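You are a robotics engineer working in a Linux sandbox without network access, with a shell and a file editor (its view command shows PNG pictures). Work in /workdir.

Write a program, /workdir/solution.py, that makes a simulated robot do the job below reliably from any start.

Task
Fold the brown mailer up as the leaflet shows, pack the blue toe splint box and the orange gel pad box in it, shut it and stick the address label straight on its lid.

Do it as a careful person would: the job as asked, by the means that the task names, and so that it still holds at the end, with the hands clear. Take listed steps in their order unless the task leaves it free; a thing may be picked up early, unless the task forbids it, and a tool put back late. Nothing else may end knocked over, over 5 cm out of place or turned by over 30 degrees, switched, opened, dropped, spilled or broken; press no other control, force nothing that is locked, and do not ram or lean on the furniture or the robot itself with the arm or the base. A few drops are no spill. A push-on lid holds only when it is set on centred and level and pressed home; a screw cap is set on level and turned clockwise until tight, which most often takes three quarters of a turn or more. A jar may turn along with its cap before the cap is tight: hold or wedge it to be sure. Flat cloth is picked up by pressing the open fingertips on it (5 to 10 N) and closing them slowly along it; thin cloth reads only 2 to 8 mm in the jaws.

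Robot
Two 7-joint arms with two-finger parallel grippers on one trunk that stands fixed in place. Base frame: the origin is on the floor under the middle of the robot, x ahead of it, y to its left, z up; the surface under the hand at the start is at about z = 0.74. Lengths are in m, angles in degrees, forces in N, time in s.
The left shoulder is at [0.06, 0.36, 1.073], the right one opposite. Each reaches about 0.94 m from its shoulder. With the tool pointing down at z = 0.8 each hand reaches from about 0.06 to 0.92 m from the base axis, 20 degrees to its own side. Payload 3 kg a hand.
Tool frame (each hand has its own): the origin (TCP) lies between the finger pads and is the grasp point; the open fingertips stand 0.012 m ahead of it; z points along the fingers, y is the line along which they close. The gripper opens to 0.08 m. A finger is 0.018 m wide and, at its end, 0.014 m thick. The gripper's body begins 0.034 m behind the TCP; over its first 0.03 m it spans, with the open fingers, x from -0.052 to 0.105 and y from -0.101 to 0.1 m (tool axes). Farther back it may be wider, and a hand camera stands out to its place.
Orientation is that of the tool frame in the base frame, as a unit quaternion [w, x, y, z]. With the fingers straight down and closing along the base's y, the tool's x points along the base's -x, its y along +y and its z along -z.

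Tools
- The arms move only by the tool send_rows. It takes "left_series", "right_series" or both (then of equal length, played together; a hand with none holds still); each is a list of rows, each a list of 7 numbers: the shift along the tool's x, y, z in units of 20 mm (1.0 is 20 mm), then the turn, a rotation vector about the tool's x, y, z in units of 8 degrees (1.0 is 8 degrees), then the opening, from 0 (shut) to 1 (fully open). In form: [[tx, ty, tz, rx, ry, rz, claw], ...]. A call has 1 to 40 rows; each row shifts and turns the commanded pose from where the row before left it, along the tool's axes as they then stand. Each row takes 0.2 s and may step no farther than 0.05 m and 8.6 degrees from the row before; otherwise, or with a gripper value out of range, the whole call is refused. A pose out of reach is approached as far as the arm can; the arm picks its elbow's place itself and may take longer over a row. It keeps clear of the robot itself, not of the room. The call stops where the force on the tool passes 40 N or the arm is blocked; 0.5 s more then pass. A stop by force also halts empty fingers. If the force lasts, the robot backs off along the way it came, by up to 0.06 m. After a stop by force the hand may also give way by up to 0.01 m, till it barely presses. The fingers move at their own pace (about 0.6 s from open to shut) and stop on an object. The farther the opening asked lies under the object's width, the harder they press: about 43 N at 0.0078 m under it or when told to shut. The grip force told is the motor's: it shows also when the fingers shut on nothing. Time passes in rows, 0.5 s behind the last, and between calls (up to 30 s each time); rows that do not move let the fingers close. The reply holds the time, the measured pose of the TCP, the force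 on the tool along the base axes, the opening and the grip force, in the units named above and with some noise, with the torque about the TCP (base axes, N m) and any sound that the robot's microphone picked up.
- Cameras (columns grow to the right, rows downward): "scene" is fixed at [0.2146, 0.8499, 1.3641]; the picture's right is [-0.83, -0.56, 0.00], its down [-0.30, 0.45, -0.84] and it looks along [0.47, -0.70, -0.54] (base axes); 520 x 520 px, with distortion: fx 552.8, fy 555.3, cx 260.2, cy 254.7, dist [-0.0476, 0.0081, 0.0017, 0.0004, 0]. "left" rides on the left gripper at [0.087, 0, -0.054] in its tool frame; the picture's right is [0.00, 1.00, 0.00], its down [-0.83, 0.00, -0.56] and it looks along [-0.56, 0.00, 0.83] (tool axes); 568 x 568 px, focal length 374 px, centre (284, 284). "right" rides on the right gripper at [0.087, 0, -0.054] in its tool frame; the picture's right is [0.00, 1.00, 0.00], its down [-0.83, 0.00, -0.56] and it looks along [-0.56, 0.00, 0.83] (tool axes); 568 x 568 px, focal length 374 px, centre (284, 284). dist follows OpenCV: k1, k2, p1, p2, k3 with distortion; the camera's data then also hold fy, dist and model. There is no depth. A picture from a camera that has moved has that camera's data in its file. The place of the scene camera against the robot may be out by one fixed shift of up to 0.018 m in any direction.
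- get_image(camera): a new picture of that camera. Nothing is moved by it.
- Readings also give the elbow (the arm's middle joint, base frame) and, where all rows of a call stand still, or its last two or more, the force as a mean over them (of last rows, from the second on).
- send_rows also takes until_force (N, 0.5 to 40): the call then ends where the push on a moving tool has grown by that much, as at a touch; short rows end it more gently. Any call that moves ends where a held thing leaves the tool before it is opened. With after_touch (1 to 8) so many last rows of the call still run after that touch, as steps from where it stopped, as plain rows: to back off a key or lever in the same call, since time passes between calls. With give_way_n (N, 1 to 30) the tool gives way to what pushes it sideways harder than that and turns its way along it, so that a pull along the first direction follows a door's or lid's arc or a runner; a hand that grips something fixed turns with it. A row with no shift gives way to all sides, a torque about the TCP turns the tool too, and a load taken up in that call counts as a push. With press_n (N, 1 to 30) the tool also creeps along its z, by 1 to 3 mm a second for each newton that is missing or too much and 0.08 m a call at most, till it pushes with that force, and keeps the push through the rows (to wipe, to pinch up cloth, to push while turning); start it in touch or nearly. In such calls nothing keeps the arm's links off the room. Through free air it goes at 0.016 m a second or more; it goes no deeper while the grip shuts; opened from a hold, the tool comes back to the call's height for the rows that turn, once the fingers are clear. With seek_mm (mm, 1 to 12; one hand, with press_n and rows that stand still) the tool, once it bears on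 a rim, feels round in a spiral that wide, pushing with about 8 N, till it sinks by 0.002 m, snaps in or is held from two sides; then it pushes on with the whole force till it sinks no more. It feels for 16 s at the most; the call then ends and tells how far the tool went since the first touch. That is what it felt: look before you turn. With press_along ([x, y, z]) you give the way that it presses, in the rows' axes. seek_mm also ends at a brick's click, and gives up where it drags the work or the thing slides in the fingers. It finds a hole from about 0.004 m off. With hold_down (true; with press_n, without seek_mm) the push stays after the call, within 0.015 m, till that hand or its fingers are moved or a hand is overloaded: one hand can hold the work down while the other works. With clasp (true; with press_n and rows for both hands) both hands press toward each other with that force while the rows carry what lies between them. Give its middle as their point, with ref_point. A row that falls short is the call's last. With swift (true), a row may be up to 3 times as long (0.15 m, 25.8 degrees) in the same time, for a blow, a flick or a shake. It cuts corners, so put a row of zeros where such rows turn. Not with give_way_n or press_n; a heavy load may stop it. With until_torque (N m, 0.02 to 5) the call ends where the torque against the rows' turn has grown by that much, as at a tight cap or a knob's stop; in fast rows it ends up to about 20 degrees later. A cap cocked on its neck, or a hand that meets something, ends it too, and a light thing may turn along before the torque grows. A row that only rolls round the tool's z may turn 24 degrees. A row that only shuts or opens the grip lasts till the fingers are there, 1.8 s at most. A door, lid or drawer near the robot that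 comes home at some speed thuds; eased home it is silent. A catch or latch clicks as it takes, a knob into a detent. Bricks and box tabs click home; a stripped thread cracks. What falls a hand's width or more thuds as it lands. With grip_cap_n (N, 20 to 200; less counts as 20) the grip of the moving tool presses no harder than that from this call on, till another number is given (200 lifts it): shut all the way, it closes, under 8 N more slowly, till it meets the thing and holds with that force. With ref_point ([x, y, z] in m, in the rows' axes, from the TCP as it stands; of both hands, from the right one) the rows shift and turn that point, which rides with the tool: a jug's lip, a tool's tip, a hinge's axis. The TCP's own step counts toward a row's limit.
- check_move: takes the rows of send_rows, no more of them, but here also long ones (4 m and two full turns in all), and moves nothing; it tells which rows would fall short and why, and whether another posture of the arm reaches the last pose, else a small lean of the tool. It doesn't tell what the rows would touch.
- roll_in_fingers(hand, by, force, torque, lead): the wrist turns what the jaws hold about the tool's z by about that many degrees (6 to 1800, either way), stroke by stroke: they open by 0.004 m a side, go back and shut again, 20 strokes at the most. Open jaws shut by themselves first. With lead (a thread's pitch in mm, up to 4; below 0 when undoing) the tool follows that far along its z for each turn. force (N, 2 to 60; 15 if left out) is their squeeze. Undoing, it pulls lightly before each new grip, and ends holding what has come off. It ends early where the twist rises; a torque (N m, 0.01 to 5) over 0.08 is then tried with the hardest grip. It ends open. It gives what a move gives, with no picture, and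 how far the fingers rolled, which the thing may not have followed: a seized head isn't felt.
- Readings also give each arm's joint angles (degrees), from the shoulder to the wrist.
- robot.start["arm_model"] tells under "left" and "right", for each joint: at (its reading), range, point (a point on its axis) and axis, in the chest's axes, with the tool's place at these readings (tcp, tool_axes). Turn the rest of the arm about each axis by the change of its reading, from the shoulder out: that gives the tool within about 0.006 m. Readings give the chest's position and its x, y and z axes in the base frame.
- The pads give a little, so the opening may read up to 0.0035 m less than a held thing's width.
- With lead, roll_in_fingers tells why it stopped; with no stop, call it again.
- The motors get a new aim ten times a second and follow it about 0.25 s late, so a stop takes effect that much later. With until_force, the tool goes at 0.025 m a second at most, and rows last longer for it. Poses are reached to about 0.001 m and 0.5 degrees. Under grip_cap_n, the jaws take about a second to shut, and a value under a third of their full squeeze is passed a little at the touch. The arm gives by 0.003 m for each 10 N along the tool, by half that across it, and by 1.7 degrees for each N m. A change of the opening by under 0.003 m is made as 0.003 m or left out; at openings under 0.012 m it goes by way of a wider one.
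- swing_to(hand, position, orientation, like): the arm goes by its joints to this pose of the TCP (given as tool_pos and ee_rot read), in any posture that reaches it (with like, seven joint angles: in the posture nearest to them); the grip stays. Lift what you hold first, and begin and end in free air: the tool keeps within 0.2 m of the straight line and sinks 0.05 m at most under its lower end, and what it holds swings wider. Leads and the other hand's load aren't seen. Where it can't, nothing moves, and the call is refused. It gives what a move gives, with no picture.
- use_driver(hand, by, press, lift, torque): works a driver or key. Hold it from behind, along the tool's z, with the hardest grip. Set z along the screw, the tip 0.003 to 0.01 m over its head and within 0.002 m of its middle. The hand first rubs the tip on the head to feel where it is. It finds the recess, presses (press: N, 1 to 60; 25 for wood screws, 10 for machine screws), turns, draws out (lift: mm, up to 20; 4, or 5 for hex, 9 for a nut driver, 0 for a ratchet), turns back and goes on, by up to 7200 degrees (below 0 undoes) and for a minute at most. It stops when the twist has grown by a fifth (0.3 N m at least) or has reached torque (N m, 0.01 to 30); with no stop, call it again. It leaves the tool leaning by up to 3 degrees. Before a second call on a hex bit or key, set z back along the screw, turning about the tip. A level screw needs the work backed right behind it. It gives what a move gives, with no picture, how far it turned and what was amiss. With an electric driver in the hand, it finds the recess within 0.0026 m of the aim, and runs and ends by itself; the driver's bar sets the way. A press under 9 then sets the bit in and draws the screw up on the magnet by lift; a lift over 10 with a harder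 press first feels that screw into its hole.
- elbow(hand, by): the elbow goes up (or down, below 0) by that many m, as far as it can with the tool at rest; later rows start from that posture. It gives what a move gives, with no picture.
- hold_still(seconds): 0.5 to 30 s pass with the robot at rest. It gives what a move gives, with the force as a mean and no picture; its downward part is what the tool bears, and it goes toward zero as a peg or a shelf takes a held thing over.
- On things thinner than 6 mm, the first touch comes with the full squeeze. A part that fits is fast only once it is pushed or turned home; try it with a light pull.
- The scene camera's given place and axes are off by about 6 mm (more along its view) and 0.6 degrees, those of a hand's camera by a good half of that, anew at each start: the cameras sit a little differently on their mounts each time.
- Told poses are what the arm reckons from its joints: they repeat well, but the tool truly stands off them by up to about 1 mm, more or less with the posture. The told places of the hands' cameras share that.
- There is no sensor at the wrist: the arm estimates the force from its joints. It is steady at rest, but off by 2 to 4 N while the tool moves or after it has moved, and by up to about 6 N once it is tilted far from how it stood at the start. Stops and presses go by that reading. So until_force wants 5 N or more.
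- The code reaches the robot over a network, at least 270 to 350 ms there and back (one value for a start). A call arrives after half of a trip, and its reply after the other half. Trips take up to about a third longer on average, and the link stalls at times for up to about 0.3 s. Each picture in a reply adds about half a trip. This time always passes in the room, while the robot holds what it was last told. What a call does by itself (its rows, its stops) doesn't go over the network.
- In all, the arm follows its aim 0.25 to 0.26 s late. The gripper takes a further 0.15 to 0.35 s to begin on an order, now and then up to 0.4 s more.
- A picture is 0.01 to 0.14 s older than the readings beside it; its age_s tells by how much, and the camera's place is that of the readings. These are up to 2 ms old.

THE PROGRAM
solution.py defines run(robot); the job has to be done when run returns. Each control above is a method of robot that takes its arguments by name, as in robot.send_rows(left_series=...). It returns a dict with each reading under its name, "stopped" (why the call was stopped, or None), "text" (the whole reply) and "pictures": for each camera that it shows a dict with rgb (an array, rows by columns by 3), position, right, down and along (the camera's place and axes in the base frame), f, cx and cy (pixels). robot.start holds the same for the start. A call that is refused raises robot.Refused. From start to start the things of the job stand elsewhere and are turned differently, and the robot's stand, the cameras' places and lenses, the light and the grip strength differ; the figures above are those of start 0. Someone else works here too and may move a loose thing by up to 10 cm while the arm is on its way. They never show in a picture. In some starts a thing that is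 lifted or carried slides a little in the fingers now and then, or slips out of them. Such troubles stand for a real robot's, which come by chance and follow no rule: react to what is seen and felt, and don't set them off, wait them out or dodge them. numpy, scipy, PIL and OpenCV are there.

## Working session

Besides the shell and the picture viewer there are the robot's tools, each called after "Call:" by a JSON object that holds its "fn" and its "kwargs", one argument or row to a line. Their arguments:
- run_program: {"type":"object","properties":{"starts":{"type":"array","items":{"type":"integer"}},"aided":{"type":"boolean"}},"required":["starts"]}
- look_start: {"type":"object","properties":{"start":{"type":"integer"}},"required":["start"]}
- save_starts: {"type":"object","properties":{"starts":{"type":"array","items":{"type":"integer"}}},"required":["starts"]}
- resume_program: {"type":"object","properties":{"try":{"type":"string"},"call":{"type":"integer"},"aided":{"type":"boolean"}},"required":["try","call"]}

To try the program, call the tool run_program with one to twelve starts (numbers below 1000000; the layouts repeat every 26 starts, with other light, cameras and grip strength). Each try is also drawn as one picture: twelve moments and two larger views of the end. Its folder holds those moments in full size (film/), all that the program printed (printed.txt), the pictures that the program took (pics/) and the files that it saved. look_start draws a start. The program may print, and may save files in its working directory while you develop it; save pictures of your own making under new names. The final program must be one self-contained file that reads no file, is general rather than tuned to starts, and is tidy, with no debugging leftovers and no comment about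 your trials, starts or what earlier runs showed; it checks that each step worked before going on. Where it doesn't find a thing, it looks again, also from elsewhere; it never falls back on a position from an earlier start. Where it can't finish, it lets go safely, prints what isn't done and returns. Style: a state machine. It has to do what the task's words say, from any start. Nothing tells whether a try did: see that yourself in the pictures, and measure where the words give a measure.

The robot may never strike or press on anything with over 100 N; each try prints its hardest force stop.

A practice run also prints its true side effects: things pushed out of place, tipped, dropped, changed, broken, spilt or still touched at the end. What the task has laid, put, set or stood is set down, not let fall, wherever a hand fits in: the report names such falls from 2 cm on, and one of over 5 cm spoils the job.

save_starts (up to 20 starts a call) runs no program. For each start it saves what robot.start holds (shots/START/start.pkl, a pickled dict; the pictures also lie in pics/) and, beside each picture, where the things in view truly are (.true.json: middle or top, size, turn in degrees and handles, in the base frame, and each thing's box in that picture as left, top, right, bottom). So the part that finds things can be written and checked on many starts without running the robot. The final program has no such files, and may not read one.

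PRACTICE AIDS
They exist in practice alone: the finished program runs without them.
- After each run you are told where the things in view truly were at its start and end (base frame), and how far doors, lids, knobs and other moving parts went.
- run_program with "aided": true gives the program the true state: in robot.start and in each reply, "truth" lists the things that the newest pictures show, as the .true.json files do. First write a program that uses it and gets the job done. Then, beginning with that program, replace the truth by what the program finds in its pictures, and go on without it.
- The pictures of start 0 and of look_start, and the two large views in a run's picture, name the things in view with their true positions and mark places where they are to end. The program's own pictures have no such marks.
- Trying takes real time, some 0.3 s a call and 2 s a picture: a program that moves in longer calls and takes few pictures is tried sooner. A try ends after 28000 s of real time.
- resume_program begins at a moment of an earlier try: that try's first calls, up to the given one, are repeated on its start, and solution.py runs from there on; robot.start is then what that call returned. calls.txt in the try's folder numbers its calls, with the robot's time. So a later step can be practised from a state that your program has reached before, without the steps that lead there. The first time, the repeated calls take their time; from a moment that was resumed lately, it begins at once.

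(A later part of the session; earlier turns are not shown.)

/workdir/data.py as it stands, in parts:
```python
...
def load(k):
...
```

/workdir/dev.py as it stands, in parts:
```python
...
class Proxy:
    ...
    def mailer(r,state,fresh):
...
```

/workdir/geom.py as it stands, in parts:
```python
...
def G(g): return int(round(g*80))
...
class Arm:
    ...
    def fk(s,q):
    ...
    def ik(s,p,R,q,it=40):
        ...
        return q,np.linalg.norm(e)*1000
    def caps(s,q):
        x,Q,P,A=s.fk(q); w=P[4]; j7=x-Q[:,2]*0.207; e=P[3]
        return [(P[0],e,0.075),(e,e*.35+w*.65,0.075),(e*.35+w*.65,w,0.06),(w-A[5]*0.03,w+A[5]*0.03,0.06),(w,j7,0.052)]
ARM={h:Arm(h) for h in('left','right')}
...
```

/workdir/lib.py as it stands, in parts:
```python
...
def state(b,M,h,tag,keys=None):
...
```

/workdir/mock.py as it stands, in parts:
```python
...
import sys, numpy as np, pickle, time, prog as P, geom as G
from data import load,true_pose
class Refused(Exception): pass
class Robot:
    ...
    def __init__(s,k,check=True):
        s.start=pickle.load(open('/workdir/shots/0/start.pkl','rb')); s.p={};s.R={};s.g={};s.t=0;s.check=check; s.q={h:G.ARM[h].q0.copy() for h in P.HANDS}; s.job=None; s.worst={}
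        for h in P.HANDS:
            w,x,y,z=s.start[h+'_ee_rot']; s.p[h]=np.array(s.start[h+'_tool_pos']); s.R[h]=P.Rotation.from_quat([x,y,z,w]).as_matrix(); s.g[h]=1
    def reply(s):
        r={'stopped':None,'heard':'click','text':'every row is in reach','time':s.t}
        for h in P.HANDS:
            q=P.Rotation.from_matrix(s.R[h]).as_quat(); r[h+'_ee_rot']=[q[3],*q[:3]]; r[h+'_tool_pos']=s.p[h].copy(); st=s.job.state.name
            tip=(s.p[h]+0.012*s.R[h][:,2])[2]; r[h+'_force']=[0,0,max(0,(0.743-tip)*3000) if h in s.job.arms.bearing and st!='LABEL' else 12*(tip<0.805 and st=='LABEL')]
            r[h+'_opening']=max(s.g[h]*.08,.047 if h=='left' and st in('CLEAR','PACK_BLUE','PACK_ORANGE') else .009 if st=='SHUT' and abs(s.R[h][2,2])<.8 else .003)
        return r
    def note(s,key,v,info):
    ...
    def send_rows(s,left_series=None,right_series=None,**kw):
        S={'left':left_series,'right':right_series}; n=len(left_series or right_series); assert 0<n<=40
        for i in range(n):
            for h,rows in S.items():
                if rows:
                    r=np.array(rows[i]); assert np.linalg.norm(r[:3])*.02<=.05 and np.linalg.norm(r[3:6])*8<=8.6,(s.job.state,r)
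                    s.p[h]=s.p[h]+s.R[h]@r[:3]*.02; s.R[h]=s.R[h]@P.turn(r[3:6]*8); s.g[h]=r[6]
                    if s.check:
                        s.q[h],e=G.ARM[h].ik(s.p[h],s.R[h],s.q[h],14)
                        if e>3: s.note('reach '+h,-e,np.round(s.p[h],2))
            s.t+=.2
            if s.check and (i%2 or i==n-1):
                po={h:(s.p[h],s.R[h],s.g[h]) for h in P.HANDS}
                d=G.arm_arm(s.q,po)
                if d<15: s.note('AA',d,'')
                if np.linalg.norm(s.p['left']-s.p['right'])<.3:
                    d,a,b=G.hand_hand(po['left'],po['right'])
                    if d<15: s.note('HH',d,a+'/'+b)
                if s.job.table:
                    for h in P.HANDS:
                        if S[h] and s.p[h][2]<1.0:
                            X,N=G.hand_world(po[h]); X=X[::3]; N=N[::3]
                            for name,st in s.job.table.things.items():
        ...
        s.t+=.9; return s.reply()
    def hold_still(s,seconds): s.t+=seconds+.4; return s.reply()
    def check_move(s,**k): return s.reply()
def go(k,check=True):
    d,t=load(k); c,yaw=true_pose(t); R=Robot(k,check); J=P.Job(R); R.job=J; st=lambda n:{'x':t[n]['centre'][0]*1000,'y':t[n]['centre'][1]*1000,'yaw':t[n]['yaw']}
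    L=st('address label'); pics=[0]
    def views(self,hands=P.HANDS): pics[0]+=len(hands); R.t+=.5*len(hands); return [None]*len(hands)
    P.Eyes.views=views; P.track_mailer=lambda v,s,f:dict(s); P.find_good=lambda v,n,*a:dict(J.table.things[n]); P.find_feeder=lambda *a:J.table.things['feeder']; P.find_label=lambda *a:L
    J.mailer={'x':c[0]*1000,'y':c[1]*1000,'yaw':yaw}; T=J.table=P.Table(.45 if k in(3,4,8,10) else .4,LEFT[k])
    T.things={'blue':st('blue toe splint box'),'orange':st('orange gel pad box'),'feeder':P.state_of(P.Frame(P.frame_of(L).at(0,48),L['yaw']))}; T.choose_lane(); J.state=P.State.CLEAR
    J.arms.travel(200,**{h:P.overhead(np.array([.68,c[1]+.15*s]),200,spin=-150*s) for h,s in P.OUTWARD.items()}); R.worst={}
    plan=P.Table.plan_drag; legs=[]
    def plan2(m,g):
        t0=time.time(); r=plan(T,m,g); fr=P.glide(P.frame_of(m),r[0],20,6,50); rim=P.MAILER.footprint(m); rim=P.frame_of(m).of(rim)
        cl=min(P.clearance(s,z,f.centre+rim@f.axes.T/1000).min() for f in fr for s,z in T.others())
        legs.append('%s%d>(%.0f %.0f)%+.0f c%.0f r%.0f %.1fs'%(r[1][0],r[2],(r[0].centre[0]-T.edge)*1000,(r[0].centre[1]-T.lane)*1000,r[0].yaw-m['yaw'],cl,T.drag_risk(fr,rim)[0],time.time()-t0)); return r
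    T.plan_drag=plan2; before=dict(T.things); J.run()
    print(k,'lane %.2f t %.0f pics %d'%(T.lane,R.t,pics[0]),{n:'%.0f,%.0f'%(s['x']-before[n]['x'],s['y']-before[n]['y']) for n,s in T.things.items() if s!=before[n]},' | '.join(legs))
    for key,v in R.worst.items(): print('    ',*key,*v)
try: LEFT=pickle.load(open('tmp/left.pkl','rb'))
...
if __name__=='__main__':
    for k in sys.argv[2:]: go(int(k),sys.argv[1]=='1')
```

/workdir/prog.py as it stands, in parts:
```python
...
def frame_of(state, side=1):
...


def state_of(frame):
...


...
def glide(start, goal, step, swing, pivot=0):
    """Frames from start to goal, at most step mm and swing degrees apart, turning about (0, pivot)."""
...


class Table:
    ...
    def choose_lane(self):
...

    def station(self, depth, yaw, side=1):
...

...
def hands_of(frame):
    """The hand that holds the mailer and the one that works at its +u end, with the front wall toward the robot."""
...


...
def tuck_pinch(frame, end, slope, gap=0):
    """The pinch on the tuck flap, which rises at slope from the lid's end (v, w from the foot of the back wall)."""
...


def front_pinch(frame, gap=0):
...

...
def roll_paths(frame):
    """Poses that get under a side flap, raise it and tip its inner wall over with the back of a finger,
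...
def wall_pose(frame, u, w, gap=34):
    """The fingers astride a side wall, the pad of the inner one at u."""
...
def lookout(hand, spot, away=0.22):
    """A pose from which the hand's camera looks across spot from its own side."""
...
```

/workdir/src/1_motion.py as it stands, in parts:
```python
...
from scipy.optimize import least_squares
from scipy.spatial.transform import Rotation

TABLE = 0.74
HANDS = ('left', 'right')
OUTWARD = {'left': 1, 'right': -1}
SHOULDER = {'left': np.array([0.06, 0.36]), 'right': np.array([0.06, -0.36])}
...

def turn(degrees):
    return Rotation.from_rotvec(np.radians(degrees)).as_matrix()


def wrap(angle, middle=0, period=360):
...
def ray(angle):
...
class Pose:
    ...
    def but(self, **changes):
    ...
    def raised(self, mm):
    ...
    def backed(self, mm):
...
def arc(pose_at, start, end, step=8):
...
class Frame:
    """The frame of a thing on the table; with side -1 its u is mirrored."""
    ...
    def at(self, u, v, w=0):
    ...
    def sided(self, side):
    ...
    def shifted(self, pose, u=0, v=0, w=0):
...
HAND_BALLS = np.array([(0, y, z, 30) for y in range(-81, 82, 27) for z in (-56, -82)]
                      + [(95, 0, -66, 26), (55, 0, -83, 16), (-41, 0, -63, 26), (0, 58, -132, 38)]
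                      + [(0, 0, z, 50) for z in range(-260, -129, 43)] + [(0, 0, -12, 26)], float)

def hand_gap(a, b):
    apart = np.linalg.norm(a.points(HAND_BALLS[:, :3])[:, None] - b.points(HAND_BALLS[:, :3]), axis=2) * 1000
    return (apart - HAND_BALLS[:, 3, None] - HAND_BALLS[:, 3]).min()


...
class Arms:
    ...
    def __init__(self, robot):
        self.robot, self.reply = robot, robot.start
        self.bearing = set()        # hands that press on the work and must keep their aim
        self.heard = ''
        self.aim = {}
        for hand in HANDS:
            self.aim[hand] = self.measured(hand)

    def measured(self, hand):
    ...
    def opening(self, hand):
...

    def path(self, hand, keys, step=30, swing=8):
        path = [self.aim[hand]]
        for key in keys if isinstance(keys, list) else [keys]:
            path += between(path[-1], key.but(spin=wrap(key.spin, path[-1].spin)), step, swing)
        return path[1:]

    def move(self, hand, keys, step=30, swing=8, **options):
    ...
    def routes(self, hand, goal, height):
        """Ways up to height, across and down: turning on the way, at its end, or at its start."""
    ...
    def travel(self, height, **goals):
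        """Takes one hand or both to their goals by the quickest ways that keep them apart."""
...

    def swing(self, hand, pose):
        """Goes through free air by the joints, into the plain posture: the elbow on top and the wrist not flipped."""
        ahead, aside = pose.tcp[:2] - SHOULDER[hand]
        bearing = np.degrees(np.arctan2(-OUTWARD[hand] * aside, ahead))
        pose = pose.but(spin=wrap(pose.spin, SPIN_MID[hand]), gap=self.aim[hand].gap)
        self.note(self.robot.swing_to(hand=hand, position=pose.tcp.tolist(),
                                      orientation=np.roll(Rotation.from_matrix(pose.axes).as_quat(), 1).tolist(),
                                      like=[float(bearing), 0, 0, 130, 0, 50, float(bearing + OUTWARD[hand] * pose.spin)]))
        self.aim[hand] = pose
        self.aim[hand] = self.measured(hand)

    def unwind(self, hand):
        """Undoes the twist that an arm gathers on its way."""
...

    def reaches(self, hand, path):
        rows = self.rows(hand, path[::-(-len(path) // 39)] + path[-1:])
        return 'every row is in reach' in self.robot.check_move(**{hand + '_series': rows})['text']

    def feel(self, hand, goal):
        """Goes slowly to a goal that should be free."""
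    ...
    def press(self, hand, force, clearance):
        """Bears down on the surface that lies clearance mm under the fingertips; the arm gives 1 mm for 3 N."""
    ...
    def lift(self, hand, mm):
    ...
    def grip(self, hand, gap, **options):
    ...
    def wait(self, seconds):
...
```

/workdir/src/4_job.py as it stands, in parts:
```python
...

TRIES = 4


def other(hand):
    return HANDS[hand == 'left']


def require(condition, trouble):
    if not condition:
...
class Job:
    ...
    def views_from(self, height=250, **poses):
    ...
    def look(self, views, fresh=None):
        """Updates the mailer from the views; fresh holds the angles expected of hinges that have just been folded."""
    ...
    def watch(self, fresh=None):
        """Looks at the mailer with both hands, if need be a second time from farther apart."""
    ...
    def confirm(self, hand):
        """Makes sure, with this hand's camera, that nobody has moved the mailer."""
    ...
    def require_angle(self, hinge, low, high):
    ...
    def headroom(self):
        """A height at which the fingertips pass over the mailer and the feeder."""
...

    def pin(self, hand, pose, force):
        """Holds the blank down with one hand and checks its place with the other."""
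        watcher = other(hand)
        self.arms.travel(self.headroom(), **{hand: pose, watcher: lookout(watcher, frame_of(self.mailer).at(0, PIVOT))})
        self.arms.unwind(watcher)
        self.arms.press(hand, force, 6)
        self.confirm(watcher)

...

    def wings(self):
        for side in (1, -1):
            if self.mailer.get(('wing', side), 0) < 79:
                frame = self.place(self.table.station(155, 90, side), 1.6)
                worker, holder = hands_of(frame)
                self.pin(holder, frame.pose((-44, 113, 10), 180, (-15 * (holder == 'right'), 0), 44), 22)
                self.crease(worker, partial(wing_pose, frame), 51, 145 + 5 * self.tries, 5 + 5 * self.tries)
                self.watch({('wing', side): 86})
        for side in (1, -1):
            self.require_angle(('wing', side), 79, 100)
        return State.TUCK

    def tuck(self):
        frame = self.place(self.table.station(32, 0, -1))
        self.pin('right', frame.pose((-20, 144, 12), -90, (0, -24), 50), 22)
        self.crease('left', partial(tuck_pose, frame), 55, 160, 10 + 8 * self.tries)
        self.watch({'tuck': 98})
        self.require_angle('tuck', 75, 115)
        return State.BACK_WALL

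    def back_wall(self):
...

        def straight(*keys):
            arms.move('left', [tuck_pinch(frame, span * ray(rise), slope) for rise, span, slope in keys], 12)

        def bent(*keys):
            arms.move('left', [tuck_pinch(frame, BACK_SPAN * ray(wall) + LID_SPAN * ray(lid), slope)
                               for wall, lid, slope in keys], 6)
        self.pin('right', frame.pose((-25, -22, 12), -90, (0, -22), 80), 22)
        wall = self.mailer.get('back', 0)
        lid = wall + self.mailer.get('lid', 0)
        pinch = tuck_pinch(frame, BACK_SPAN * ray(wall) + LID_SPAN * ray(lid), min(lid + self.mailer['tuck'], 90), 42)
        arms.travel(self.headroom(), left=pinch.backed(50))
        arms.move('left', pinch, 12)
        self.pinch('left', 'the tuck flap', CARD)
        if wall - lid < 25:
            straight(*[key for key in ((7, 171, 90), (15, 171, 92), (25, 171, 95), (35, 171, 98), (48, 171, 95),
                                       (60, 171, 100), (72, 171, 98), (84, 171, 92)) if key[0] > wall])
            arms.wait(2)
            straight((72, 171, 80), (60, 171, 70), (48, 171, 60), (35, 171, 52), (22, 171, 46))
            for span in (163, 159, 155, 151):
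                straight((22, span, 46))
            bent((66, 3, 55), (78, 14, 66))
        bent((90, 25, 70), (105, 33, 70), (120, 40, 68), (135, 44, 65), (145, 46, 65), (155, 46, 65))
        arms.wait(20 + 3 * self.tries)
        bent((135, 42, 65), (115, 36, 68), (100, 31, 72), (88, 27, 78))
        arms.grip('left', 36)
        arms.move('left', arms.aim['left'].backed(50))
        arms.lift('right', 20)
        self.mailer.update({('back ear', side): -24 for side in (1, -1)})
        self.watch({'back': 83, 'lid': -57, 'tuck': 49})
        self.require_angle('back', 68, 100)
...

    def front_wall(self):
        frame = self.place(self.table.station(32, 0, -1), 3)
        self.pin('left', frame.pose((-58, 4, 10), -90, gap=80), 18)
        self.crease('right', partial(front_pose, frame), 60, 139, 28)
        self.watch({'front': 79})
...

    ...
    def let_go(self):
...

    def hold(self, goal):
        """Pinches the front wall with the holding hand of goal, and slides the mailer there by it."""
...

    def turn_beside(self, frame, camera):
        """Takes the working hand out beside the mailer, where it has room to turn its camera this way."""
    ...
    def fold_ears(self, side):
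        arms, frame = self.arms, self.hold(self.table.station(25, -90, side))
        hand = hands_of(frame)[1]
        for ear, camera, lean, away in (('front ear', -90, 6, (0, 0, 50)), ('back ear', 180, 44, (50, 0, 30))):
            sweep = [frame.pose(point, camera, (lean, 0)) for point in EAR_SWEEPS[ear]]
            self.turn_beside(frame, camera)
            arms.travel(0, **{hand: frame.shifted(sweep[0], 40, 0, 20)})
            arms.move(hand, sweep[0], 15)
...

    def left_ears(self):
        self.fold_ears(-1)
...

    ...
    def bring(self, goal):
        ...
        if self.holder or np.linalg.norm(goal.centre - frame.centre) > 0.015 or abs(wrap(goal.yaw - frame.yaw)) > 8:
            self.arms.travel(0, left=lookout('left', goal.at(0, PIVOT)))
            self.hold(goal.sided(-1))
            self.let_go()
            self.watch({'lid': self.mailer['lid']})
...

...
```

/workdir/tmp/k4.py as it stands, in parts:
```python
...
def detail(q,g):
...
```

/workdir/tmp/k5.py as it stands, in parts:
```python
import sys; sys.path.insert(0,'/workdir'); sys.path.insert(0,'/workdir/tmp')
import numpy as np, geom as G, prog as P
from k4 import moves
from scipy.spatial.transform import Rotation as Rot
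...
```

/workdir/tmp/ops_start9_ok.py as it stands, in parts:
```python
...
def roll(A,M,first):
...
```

```bash
cd /workdir && python3 - <<'E'
s=open('geom.py').read()
s=s.replace('''    def caps(s,q):''','''    def track(s,p,R,q):
        """the robot's own way: least joint motion, joints held at their ends"""
        q=q.copy()
        for k in range(25):
            x,Q,P,A=s.fk(q); e=np.r_[p-x,0.3*Rot.from_matrix(R@Q.T).as_rotvec()]
            if np.linalg.norm(e)<2e-4: break
            W=np.ones(7)
            for _ in range(2):
                J=np.vstack([np.cross(A,x-P).T,0.3*A.T])*W; dq=W*(J.T@np.linalg.solve(J@J.T+1e-4*np.eye(6),e)); dq*=min(1,.2/max(1e-9,abs(dq).max()))
                bad=(q+dq<s.lim[:,0])|(q+dq>s.lim[:,1])
                if not bad.any(): break
                W[bad]=0
            q=np.clip(q+dq,s.lim[:,0],s.lim[:,1])
        return q,np.linalg.norm(e)*1000
    def near(s,p,R,like):
        q=np.clip(like,s.lim[:,0],s.lim[:,1])
        for k in range(12):
            q,e=s.track(p,R,q); x,Q,P,A=s.fk(q); J=np.vstack([np.cross(A,x-P).T,0.3*A.T]); n=np.linalg.svd(J)[2][-1]; q=q+n*(n@(like-q))*.6
        return s.track(p,R,q)
    def caps(s,q):''')
open('geom.py','w').write(s)
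s=open('mock.py').read()
s=s.replace("G.ARM[h].ik(s.p[h],s.R[h],s.q[h],14)","G.ARM[h].track(s.p[h],s.R[h],s.q[h])")
s=s.replace("""                        if e>3: s.note('reach '+h,-e,np.round(s.p[h],2))
""","""                        if e>3: s.note('reach '+h,-e,np.round(s.p[h],2))
                        m=np.degrees(np.minimum(s.q[h]-G.ARM[h].lim[:,0],G.ARM[h].lim[:,1]-s.q[h]))
                        if m.min()<8: s.note('limit '+h,m.min(),s.js(h))
""")
s=s.replace("if d<15: s.note('AA',d,'')","if d<55: s.note('AA',d,detail(s.q,s.g)[0][1]+' L'+s.js('left')+' R'+s.js('right'))")
s=s.replace("    def hold_still(s","""    def js(s,h): return ','.join('%.0f'%x for x in np.degrees(s.q[h]))
    def swing_to(s,hand,position,orientation,like):
        s.p[hand]=np.array(position); s.R[hand]=P.Rotation.from_quat(np.roll(orientation,-1)).as_matrix(); s.t+=2.5
        s.q[hand],e=G.ARM[hand].near(s.p[hand],s.R[hand],np.radians(like)); return s.reply()
    def hold_still(s""")
s=s.replace("            q=P.Rotation.from_matrix(s.R[h]).as_quat();","            r[h+'_joint angles']=np.degrees(s.q[h]); q=P.Rotation.from_matrix(s.R[h]).as_quat();")
s=s.replace("from data import","sys.path.insert(0,'/workdir/tmp')\nfrom k4 import detail\nfrom data import")
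s=s.replace("def go(k,check=True):","def go(k,check=True,lane=None):").replace("T.choose_lane();","T.choose_lane(); T.lane=lane or T.lane;").replace("go(int(k),sys.argv[1]=='1')","go(int(k.split(':')[0]),sys.argv[1]=='1',float((k+':0').split(':')[1]))")
open('mock.py','w').write(s)
E
nproc; time (for k in 9 10 0:0.18; do python3 mock.py 1 $k > tmp/m_$k.txt 2>&1 & done; wait); cat tmp/m_9.txt tmp/m_10.txt tmp/m_0:0.18.txt | cut -c1-200
```

```text
2
The mailer is packed, shut and labelled.
9 lane 0.10 t 819 pics 49 {'blue': '11,8'} l124>(51 52)+0 c55 r29 0.5s | l124>(155 0)+171 c68 r0 0.0s | l124>(155 0)+71 c83 r0 0.0s | l124>(32 0)-90 c83 r0 0.0s
     WINGS limit left 6 28,-8,-12,168,63,25,-132 83
     WINGS AA 51 r.wrist/l6 L27,26,2,146,-5,9,-57 R47,27,3,131,51,30,-87 127
     TUCK limit left 8 -6,-7,-9,166,42,36,-143 169
     TUCK AA 47 Lw/Rw L5,16,4,155,78,24,-158 R53,52,6,95,36,15,-68 179
     BACK_WALL AA 12 l.body/w L-4,-12,32,151,7,40,22 R30,40,20,122,40,5,-86 221
     FRONT_WALL limit left 3 -58,-5,89,135,6,45,116 329
     FRONT_WALL AA -22 Lw/Rw L-107,-39,145,130,53,27,84 R51,28,2,132,121,27,-154 294
     FRONT_WALL left lid 5 block 282
     FRONT_WALL HH 10 cam/body 326
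     LEFT_EARS limit left 3 11,3,17,171,53,6,-25 357
     LEFT_EARS AA 19 Lw/Rw L30,17,5,156,40,6,-5 R20,33,39,135,78,-10,-118 363
     LEFT_EARS HH 10 body/block 363
     RIGHT_EARS AA 24 Lw/Rw L52,14,-15,154,106,19,-155 R20,33,39,135,78,-10,-118 406
     RIGHT_EARS HH 10 block/body 423
     RIGHT_EARS limit right 2 59,9,-25,147,9,25,117 455
     RIGHT_WALL AA 22 r.bump/w L52,14,-15,154,106,19,-155 R68,19,-21,134,14,29,35 504
     LEFT_WALL AA 15 Lw/Rw L52,14,-15,154,106,19,-155 R46,27,13,133,93,3,-126 518
     PACK_BLUE right lid -21 body 569
     PACK_BLUE left lid 5 fing+ 606
     PACK_ORANGE left lid 6 fing+ 639
     SHUT right lid -32 wrist 657
     SHUT AA 51 l.body/w L1,10,18,139,61,35,-33 R17,46,19,100,61,26,-116 694
     LABEL limit right 0 -45,32,55,126,-164,26,50 738
     LABEL AA 52 r.body/w L25,26,8,128,56,22,-110 R-58,94,74,131,-71,26,-127 806
     LABEL HH 11 block/body 762
     LABEL right lid 4 pad+ 777
The mailer is packed, shut and labelled.
10 lane 0.14 t 829 pics 51 {'blue': '15,82', 'orange': '-9,98'} l124>(155 0)+175 c31 r0 0.1s | l124>(155 0)+75 c60 r0 0.0s | l124>(32 0)-90 c61 r0 0.0s
     WINGS AA 45 Lw/Rw L23,28,-0,141,1,12,-68 R42,34,6,119,41,33,-79 139
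     BACK_WALL AA 28 l.body/w L9,-5,11,146,-1,40,21 R33,46,15,110,29,12,-76 237
     FRONT_WALL limit left 0 -7,9,31,131,-7,42,119 298
     FRONT_WALL left lid 5 block 301
     FRONT_WALL AA 25 Lw/Rw L20,33,4,129,-6,18,119 R36,35,16,120,109,19,-148 314
     FRONT_WALL HH 10 cam/body 311
     LEFT_EARS limit left 8 2,6,11,166,35,8,-22 376
     LEFT_EARS HH 10 body/block 382
     RIGHT_EARS AA 36 r.bump/w L18,16,8,151,90,16,-152 R64,34,-14,122,31,23,24 442
     RIGHT_EARS HH 10 block/body 442
     RIGHT_WALL AA 25 r.bump/w L18,16,8,151,90,16,-152 R63,27,-18,121,14,34,35 523
     PACK_BLUE right lid -21 body 588
     PACK_BLUE left lid 5 fing+ 622
     PACK_ORANGE left lid 6 fing+ 651
     SHUT right lid -32 wrist 669
     SHUT reach right -10 [0.66 0.08 1.  ] 674
     LABEL limit right 0 -73,61,74,137,-164,30,12 752
     LABEL HH 11 block/body 774
     LABEL right lid 4 pad+ 789
The mailer is packed, shut and labelled.
0 lane 0.18 t 793 pics 47 {'orange': '-37,174'} l124>(155 0)+10 c23 r34 0.7s | l124>(32 0)-90 c71 r0 0.0s
     WINGS limit left 5 12,-9,-13,169,50,30,-137 49
     WINGS AA 51 r.wrist/l6 L17,24,2,151,-7,5,-65 R48,34,7,120,43,30,-75 93
     TUCK left orange 12 body 141
     TUCK AA 55 Lw/Rl6 L-1,16,-5,154,67,29,-160 R58,62,3,76,26,23,-54 148
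     BACK_WALL AA 30 l.body/l6 L2,-16,16,157,4,39,14 R38,46,16,111,26,9,-68 189
     FRONT_WALL limit left 0 -22,7,44,144,-9,31,119 250
     FRONT_WALL left lid 5 block 253
     FRONT_WALL AA 21 Lw/Rw L17,27,4,141,-8,12,118 R45,36,15,118,120,17,-152 266
     FRONT_WALL HH 10 cam/body 264
     LEFT_EARS limit left 1 -0,1,11,173,50,7,-39 330
     LEFT_EARS AA 44 Lw/Rw L17,14,7,160,45,5,-21 R46,33,17,128,57,-2,-89 336
     LEFT_EARS HH 10 body/block 336
     RIGHT_EARS limit left 4 41,-10,-22,170,65,17,-134 377
     RIGHT_EARS AA 33 r.bump/w L46,12,-21,159,99,23,-162 R77,36,-21,121,38,24,25 397
     RIGHT_EARS HH 10 block/body 397
     RIGHT_EARS limit right 6 86,19,-42,137,26,31,113 429
     RIGHT_WALL AA 15 r.bump/w L46,12,-21,159,99,23,-162 R78,28,-26,121,21,35,37 478
     LEFT_WALL limit left 6 40,-6,-26,168,59,17,-132 494
     PACK_BLUE right lid -21 body 542
     PACK_BLUE left lid 5 fing+ 581
     PACK_ORANGE left lid 6 fing+ 611
     SHUT right lid -32 wrist 630
     LABEL reach right -10 [ 0.69 -0.11  0.91] 728
     LABEL AA 43 r.body/w L9,22,15,135,53,22,-117 R-32,58,73,128,41,4,-205 783
     LABEL HH 11 block/body 738
     LABEL limit right 1 -21,69,67,119,38,-1,-208 755
     LABEL right lid 4 pad+ 754
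real	0m15.627s
user	0m28.340s
sys	0m0.250s
```

```bash
cd /workdir && python3 - <<'E'
s=open('src/1_motion.py').read()
s=s.replace('''def hand_gap(a, b):
    apart = np.linalg.norm(a.points(HAND_BALLS[:, :3])[:, None] - b.points(HAND_BALLS[:, :3]), axis=2) * 1000
    return (apart - HAND_BALLS[:, 3, None] - HAND_BALLS[:, 3]).min()
''','''def hand_balls(pose):
    return np.c_[pose.points(HAND_BALLS[:, :3]) * 1000, HAND_BALLS[:, 3]]


def gap_between(a, b):
    """The gap (mm) between two sets of balls."""
    return (cdist(a[:, :3], b[:, :3]) - a[:, 3, None] - b[:, 3]).min()


def hand_gap(a, b):
    return gap_between(hand_balls(a), hand_balls(b))


class Joints:
    """The joints of an arm (degrees). The robot follows rows with as little motion of them as it can."""

    def __init__(self, start, hand):
        model, chest = start['arm_model'][hand], np.array(start['chest axes'])
        self.zero, self.range = np.array(model['at']), np.array(model['range'])
        self.points = np.array([*model['point'], model['tcp']]) @ chest + start['chest position']
        self.axes, self.tool = np.array(model['axis']) @ chest, (np.array(model['tool_axes']) @ chest).T

    def links(self, angles):
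        """The points of the joints and the TCP, the joints' axes and the tool's axes."""
        rotation, points, axes = np.eye(3), [self.points[0]], []
        for i, bend in enumerate(turn(self.axes * (angles - self.zero)[:, None])):
            axes.append(rotation @ self.axes[i])
            rotation = rotation @ bend
            points.append(points[-1] + rotation @ (self.points[i + 1] - self.points[i]))
        return np.array(points), np.array(axes), rotation @ self.tool

    def solve(self, angles, pose):
        """The posture for pose that the arm comes to from angles; None if there is none."""
        for _ in range(25):
            points, axes, tool = self.links(angles)
            error = np.r_[pose.tcp - points[7], 0.3 * Rotation.from_matrix(pose.axes @ tool.T).as_rotvec()]
            if np.linalg.norm(error) < 5e-4:
                return angles
            rates = np.c_[np.cross(axes, points[7] - points[:7]), 0.3 * axes]
            step = np.degrees(rates @ np.linalg.solve(rates.T @ rates + 1e-4 * np.eye(6), error))
            angles = np.clip(angles + step * min(1, 12 / abs(step).max()), *self.range.T)
        return None

    def follow(self, angles, path):
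        """The postures along a path, as far as it can be followed."""
        postures = []
        for pose in path:
            angles = self.solve(angles, pose)
            if angles is None:
                break
            postures.append(angles)
        return postures

    def slack(self, postures):
        """How near (degrees) a joint comes to its end."""
        return min(np.min(postures - self.range[:, 0]), np.min(self.range[:, 1] - postures))

    def balls(self, angles):
        """The forearm and the wrist as balls."""
        points, axes, tool = self.links(angles)
        elbow, wrist, flange = points[3], points[4], points[7] - 0.207 * tool[:, 2]
        centres = [*np.linspace(elbow, wrist, 7)[:6], wrist + 0.03 * axes[5], wrist - 0.03 * axes[5], flange]
        return np.c_[np.array(centres) * 1000, [75] * 5 + [60] * 3 + [52]]
''')
s=s.replace("from scipy.spatial.transform import Rotation\n","from scipy.spatial.distance import cdist\nfrom scipy.spatial.transform import Rotation\n")
open('src/1_motion.py','w').write(s)
s=open('mock.py').read()
s=s.replace("            s.t+=.2\n","            s.t+=.2; s.seq.append((s.job.state.name,s.calls,{h:(s.p[h].copy(),s.R[h].copy(),s.g[h]) for h in P.HANDS}))\n")
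s=s.replace("n=len(left_series or right_series);","n=len(left_series or right_series); s.calls+=1;").replace("s.worst={}\n        for h","s.worst={}; s.seq=[]; s.calls=0\n        for h")
s=s.replace("    for key,v in R.worst.items()","    pickle.dump(R.seq,open('tmp/seq_%d_%s.pkl'%(k,lane),'wb'))\n    for key,v in R.worst.items()")
open('mock.py','w').write(s)
E
cat src/*.py > prog.py; python3 mock.py 0 9 10 0:0.18 | cut -c1-100; python3 - <<'E'
import pickle,sys,numpy as np
sys.path.insert(0,'/workdir')
import prog as P
st=pickle.load(open('shots/0/start.pkl','rb')); print(st['chest axes'],st['chest position'])
for k in (3,9,10): s=pickle.load(open('shots/%d/start.pkl'%k,'rb')); print(s['chest axes'],s['chest position'],s['arm_model']['left']['point'][0])
J=P.Joints(st,'left'); print(J.links(np.array([39,11,-14,158,72,27,-134.])))
import geom as G; print(G.ARM['left'].fk(np.radians([39,11,-14,158,72,27,-134.]))[:2])
S=pickle.load(open('tmp/seq_9_0.0.pkl','rb')); last=None
for i,(n,c,po) in enumerate(S):
    if (i+1==len(S) or S[i+1][1]!=c) and n in('FRONT_WALL','LEFT_EARS'): print(i,n,*[(np.int32((po[h][0]-[0,0,.74])*1000)) for h in P.HANDS])
E
```

```text
The mailer is packed, shut and labelled.
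9 lane 0.10 t 797 pics 49 {'blue': '11,8'} l124>(51 52)+0 c55 r29 0.3s | l124>(155 0)+171 c68 r0 0.0
The mailer is packed, shut and labelled.
10 lane 0.14 t 808 pics 51 {'blue': '15,82', 'orange': '-9,98'} l124>(155 0)+175 c31 r0 0.0s | l124>
The mailer is packed, shut and labelled.
0 lane 0.18 t 762 pics 47 {'orange': '-37,174'} l124>(155 0)+10 c23 r34 0.3s | l124>(32 0)-90 c71 r0
[[1.0, 0.0, 0.0], [0.0, 1.0, 0.0], [0.0, 0.0, 1.0]] [-0.0001, 0.0003, 1.073]
[[1.0, 0.0, 0.0], [0.0, 1.0, 0.0], [0.0, 0.0, 1.0]] [-0.0, -0.0001, 1.0731] [0.06, 0.36, 0.0]
[[1.0, -0.0004, 0.0], [0.0004, 1.0, 0.0], [0.0, 0.0, 1.0]] [0.0001, -0.0, 1.0732] [0.06, 0.36, 0.0]
[[1.0, 0.0, 0.0], [0.0, 1.0, 0.0], [0.0, 0.0, 1.0]] [0.0001, -0.0001, 1.0731] [0.06, 0.36, 0.0]
(array([[0.0599    , 0.3603    , 1.073     ],
       [0.0599    , 0.3603    , 1.073     ],
       [0.10676815, 0.32236075, 1.38323606],
       [0.18033391, 0.2884045 , 1.36791413],
       [0.32877301, 0.23680993, 1.00799478],
       [0.32877301, 0.23680993, 1.00799478],
       [0.37566422, 0.25273184, 0.87862787],
       [0.36240692, 0.21583141, 0.78663541]]), array([[ 0.        ,  0.        , -1.        ],
       [ 0.62931767,  0.77709136,  0.        ],
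       [-0.14826805,  0.12010046, -0.9816153 ],
       [ 0.42615256,  0.90345394,  0.04616879],
       [-0.1967871 ,  0.04280566,  0.97957821],
       [-0.70811942,  0.68470818, -0.17220693],
       [ 0.13258849,  0.36844693,  0.92014592]]), array([[-0.02764943,  0.99078762, -0.13258849],
       [ 0.92935621, -0.02337228, -0.36844693],
       [-0.36815285, -0.13341006, -0.92014592]]))
(array([0.3625, 0.2155, 0.7866]), array([[-0.0276,  0.9908, -0.1326],
       [ 0.9294, -0.0234, -0.3684],
       [-0.3681, -0.1334, -0.9202]]))
735 FRONT_WALL [489 103  22] [479 -69 282]
738 FRONT_WALL [489 103  10] [479 -69 282]
751 FRONT_WALL [489 103  10] [360 -38  19]
758 FRONT_WALL [489 103  10] [360 -38 -12]
761 FRONT_WALL [489 103  10] [360 -15  -6]
781 FRONT_WALL [489 103  10] [360  64  37]
791 FRONT_WALL [489 103  10] [360   4  47]
793 FRONT_WALL [489 103  40] [360   4  47]
823 FRONT_WALL [479 370 282] [479 -69 282]
841 LEFT_EARS [479 370 282] [513  34  84]
845 LEFT_EARS [479 370 282] [496  40  43]
848 LEFT_EARS [479 370 282] [496  40  43]
864 LEFT_EARS [479 370 282] [365  35  43]
872 LEFT_EARS [434 315 111] [365  35  43]
884 LEFT_EARS [434 315 111] [365  35  43]
887 LEFT_EARS [334 273  61] [365  35  43]
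890 LEFT_EARS [334 233  41] [365  35  43]
907 LEFT_EARS [396 174  36] [365  35  43]
917 LEFT_EARS [402 213  86] [365  35  43]
922 LEFT_EARS [434 315 111] [365  35  43]
934 LEFT_EARS [434 315 111] [365  35  43]
940 LEFT_EARS [532 292  50] [365  35  43]
943 LEFT_EARS [532 252  30] [365  35  43]
962 LEFT_EARS [458 184  30] [365  35  43]
971 LEFT_EARS [449 269  60] [365  35  43]
978 LEFT_EARS [434 315 111] [365  35  43]
1001 LEFT_EARS [434 315 111] [365  35  43]
1004 LEFT_EARS [454 250 201] [365  35  43]
```

```bash
cd /workdir && python3 - <<'E'
s=open('src/1_motion.py').read()
a=s.index('    def swing(self, hand, pose):'); b=s.index('    def reaches(self, hand, path):')
s=s[:a]+'''    def angles(self, hand):
        return np.array(self.reply[hand + '_joint angles'])

    def swing(self, hand, pose, angles):
        """Goes through free air by the joints, to pose in the posture nearest to angles."""
        self.note(self.robot.swing_to(hand=hand, position=pose.tcp.tolist(), like=angles.tolist(),
                                      orientation=np.roll(Rotation.from_matrix(pose.axes).as_quat(), 1).tolist()))
        self.aim[hand] = pose.but(gap=self.aim[hand].gap)
        self.aim[hand] = self.measured(hand)

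    def courses(self, hand, keys):
        """The ways along the keys from each twist of the elbow, as (merit, postures); none if they are out of reach."""
        joints, aim = self.joints[hand], self.aim[hand]
        path = [aim] + self.routes(hand, keys[0], 120)[0]
        path += self.path(hand, keys[1:], 40, 12, path[-1])
        starts = [self.angles(hand)] + [plain_posture(hand, aim, twist) for twist in range(-80, 81, 16)]
        return [(min(joints.slack(postures), 15) - 3 * bool(i) - abs(postures[0][2]) / 40, postures)
                for i, postures in enumerate(joints.follow(start, path) for start in starts) if len(postures) == len(path)]

    def limber(self, worker, work, approach=None):
        """Twists the elbows, in free air, so that the arms will have the most room: the worker along the keys
        of its work, and the other hand where it stands or at the end of its approach."""
        def bodies(hand, postures):
            return [np.vstack(balls) for balls in zip(*map(self.joints[hand].balls, postures))]

        def merit(pair):
            (working, _, (arm, hand)), (holding, _, (other_arm, other_hand)) = pair
            return working + holding + min(gap_between(arm, np.vstack([other_arm, other_hand])), gap_between(hand, other_arm), 70)
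        holder = other(worker)
        holds = self.courses(holder, approach) if approach else [(0, [self.angles(holder)])]
        pairs = list(itertools.product([(own, way[0], bodies(worker, way)) for own, way in self.courses(worker, work)],
                                       [(own, way[0], bodies(holder, way[-1:])) for own, way in holds]))
        for hand, (_, angles, _) in zip((worker, holder), max(pairs, key=merit, default=())):
            if abs(angles - self.angles(hand)).max() > 4:
                self.swing(hand, self.aim[hand], angles)

'''+s[b:]
s=s.replace('''    def path(self, hand, keys, step=30, swing=8):
        path = [self.aim[hand]]''','''    def path(self, hand, keys, step=30, swing=8, start=None):
        path = [start or self.aim[hand]]''')
s=s.replace('''        """The forearm and the wrist as balls."""''','''        """The forearm with the wrist, and the hand, as balls."""''')
s=s.replace('''        return np.c_[np.array(centres) * 1000, [75] * 5 + [60] * 3 + [52]]
''','''        return np.c_[np.array(centres) * 1000, [75] * 5 + [60] * 3 + [52]], hand_balls(points[7], tool)


def plain_posture(hand, pose, twist):
    """Roughly the joints for a hand that points down from high up, with the upper arm twisted by twist."""
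    ahead, aside = pose.tcp[:2] - SHOULDER[hand]
    bearing = np.degrees(np.arctan2(-OUTWARD[hand] * aside, ahead))
    return np.array([bearing - twist, 0, twist, 130, 0, 50, bearing + OUTWARD[hand] * pose.spin])
''')
s=s.replace('''def hand_balls(pose):
    return np.c_[pose.points(HAND_BALLS[:, :3]) * 1000, HAND_BALLS[:, 3]]''','''def hand_balls(tcp, axes):
    return np.c_[tcp * 1000 + HAND_BALLS[:, :3] @ axes.T, HAND_BALLS[:, 3]]''')
s=s.replace("gap_between(hand_balls(a), hand_balls(b))","gap_between(hand_balls(a.tcp, a.axes), hand_balls(b.tcp, b.axes))")
s=s.replace("""        self.heard = ''
        self.aim = {}""","""        self.heard = ''
        self.joints = {hand: Joints(robot.start, hand) for hand in HANDS}
        self.aim = {}""")
s=s.replace('''def turn(degrees):''','''def other(hand):
    return HANDS[hand == 'left']


def turn(degrees):''')
open('src/1_motion.py','w').write(s)

s=open('src/4_job.py').read()
s=s.replace('''def other(hand):
    return HANDS[hand == 'left']


''','')
s=s.replace('''        for hand in HANDS:
            self.arms.unwind(hand)
''','')
a=s.index('    def pin(self'); b=s.index('    def wings(self)')
s=s[:a]+'''    def make_ready(self, worker, work, approach=None):
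        """Takes the hands that are free to their lookouts, and there into good postures for what lies ahead."""
        middle = frame_of(self.mailer).at(0, PIVOT)
        self.arms.travel(250, **{hand: lookout(hand, middle) for hand in HANDS if approach or hand == worker})
        self.arms.limber(worker, work, approach)

    def pin(self, hand, pose, force, work):
        """Holds the blank down with one hand and checks its place with the other, which has work to do."""
        self.make_ready(other(hand), work, [pose])
        self.arms.travel(self.headroom(), **{hand: pose})
        self.arms.press(hand, force, 6)
        self.confirm(other(hand))

    def crease(self, hand, hold, pose_at, length, deep, seconds):
        """While the other hand presses at hold, gets under an overhanging flap and bends it to deep,
        so that it springs back to about upright."""
        arms, outside = self.arms, pose_at(-16, length + 12)
        self.pin(other(hand), hold, 21, [outside] + arc(pose_at, -16, deep, 20))
        arms.travel(self.headroom(), **{hand: outside.raised(32)})
        arms.feel(hand, outside)
        arms.move(hand, pose_at(-16), 12)
        arms.move(hand, arc(pose_at, -16, deep))
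        arms.wait(seconds)
        arms.move(hand, arc(pose_at, deep, 60))
        arms.lift(other(hand), 30)

'''+s[b:]
s=s.replace('''                self.pin(holder, frame.pose((-44, 113, 10), 180, (-15 * (holder == 'right'), 0), 44), 22)
                self.crease(worker, partial(wing_pose, frame), 51,''','''                hold = frame.pose((-44, 113, 10), 180, (-15 * (holder == 'right'), 0), 44)
                self.crease(worker, hold, partial(wing_pose, frame), 51,''')
s=s.replace('''        self.pin('right', frame.pose((-20, 144, 12), -90, (0, -24), 50), 22)
        self.crease('left', partial''','''        hold = frame.pose((-20, 144, 12), -90, (0, -24), 50)
        self.crease('left', hold, partial''')
s=s.replace('''        self.pin('left', frame.pose((-58, 4, 10), -90, gap=80), 18)
        self.crease('right', partial''','''        self.crease('right', frame.pose((-58, 4, 10), -90, gap=80), partial''')
a=s.index('        def straight(*keys):'); b=s.index("        arms.grip('left', 36)")
s=s[:a]+'''        def straight(*keys):
            return [tuck_pinch(frame, span * ray(rise), slope) for rise, span, slope in keys]

        def bent(*keys):
            return [tuck_pinch(frame, BACK_SPAN * ray(wall) + LID_SPAN * ray(lid), slope) for wall, lid, slope in keys]
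        wall = self.mailer.get('back', 0)
        lid = wall + self.mailer.get('lid', 0)
        pinch = bent((wall, lid, min(lid + self.mailer['tuck'], 90)))[0].but(gap=42)
        rise = straight(*[key for key in ((7, 171, 90), (15, 171, 92), (25, 171, 95), (35, 171, 98), (48, 171, 95),
                                          (60, 171, 100), (72, 171, 98), (84, 171, 92)) if key[0] > wall])
        sink = straight((72, 171, 80), (60, 171, 70), (48, 171, 60), (35, 171, 52), (22, 171, 46))
        over = bent((90, 25, 70), (105, 33, 70), (120, 40, 68), (135, 44, 65), (145, 46, 65), (155, 46, 65))
        self.pin('right', frame.pose((-25, -22, 12), -90, (0, -22), 80), 22, [pinch] + rise + sink + over)
        arms.travel(self.headroom(), left=pinch.backed(50))
        arms.move('left', pinch, 12)
        self.pinch('left', 'the tuck flap', CARD)
        if wall - lid < 25:
            arms.move('left', rise + rise[-1:] * 10 + sink, 12)
            for pose in straight(*[(22, span, 46) for span in (163, 159, 155, 151)]):
                arms.move('left', pose, 12)
            arms.move('left', bent((66, 3, 55), (78, 14, 66)), 6)
        arms.move('left', over, 6)
        arms.wait(20 + 3 * self.tries)
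        arms.move('left', bent((135, 42, 65), (115, 36, 68), (100, 31, 72), (88, 27, 78)), 6)
'''+s[b:]
a=s.index('    def hold(self, goal):'); b=s.index('    def left_ears(self)')
s=s[:a]+'''    def hold(self, goal, work):
        """Pinches the front wall with the holding hand of goal and slides the mailer there by it;
        the other hand gets ready for its work."""
        arms, (hand, worker) = self.arms, hands_of(goal)
        if self.holder == hand:
            self.make_ready(worker, work)
            return
        if self.holder:
            self.let_go()
            self.watch()
        frame = frame_of(self.mailer, goal.side)
        pinch = frame.shifted(front_pinch(frame, 34), v=-3)
        slide = [front_pinch(step) for step in glide(frame, Frame(goal.centre, wrap(goal.yaw, frame.yaw)), 15, 6)]
        self.make_ready(worker, work, slide)
        arms.travel(self.headroom(), **{hand: pinch.backed(45)})
        self.confirm(worker)
        arms.move(hand, [pinch, front_pinch(frame, 34)], 15)
        self.pinch(hand, 'the front wall', CARD)
        self.holder, self.mailer['front'] = hand, 90
        arms.move(hand, slide)
        require(arms.opening(hand) > CARD / 2, 'the front wall slipped out of the fingers')
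        self.mailer.update(state_of(goal))

    def beside(self, frame, camera):
        """A place beside the mailer where the working hand has room to turn its camera this way."""
        return frame.pose((215, 10, 100), camera)

    def inspect(self, frame, fresh):
        """Looks at the held mailer with the working hand."""
        arms, hand = self.arms, hands_of(frame)[1]
        now = arms.aim[hand]
        arms.move(hand, [now.raised(max(0, 80 - now.height)), now.but(tip=frame.at(215, 10, 120))])
        self.look(self.views_from(0, **{hand: lookout(hand, frame.at(0, PIVOT))}), fresh)
        self.mailer.update(state_of(frame))

    def fold_ears(self, side):
        arms, frame = self.arms, self.table.station(EAR_DEPTH, -90, side)
        hand = hands_of(frame)[1]
        for ear, camera, lean, away in (('front ear', -90, 6, (0, 0, 50)), ('back ear', 180, 44, (50, 0, 30))):
            sweep = [frame.pose(point, camera, (lean, 0)) for point in EAR_SWEEPS[ear]]
            way = [self.beside(frame, camera), frame.shifted(sweep[0], 40, 0, 20)]
            self.hold(frame, way + sweep)
            arms.travel(0, **{hand: way[0]})
            arms.move(hand, way[1])
            arms.move(hand, sweep[0], 15)
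            arms.move(hand, sweep[1:], 9)
            arms.wait(5 + 5 * self.tries)
            arms.move(hand, sweep[6:3:-1] + [frame.shifted(sweep[4], *away)], 12)
            self.inspect(frame, {(ear, side): 83})
            self.require_angle((ear, side), 50, 180)

'''+s[b:]
s=s.replace('''        arms, frame = self.arms, self.hold(self.table.station(25, -90, side))
        hand = hands_of(frame)[1]
        under, up, over, down = roll_paths(frame)
        self.turn_beside(frame, -90)
        arms.travel(0, **{hand: under[0]})
''','''        arms, frame = self.arms, self.table.station(25, -90, side)
        hand = hands_of(frame)[1]
        under, up, over, down = roll_paths(frame)
        self.hold(frame, [self.beside(frame, -90)] + under + up + over + down + [wall_pose(frame, 73, 20)])
        arms.travel(0, **{hand: self.beside(frame, -90)})
        arms.move(hand, under[0])
''')
s=s.replace('''            self.arms.travel(0, left=lookout('left', goal.at(0, PIVOT)))
            self.hold(goal.sided(-1))
''','''            self.hold(goal.sided(-1), [lookout('left', goal.at(0, PIVOT))])
''')
s=s.replace("TRIES = 4\n","TRIES = 4\nEAR_DEPTH = 25\n")
open('src/4_job.py','w').write(s)
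E
grep -n "def bring" -A10 src/4_job.py
```

```text
465:    def bring(self, goal):
466-        """Slides the folded mailer to goal, unless it is there, and returns its frame."""
467-        frame = frame_of(self.mailer)
468-        if self.holder or np.linalg.norm(goal.centre - frame.centre) > 0.015 or abs(wrap(goal.yaw - frame.yaw)) > 8:
469-            self.hold(goal.sided(-1), [lookout('left', goal.at(0, PIVOT))])
470-            self.let_go()
471-            self.watch({'lid': self.mailer['lid']})
472-        return frame_of(self.mailer, goal.side)
473-
474-    def packed(self, name, frame, under):
475-        """Whether the box is seen lying in the mailer."""
```

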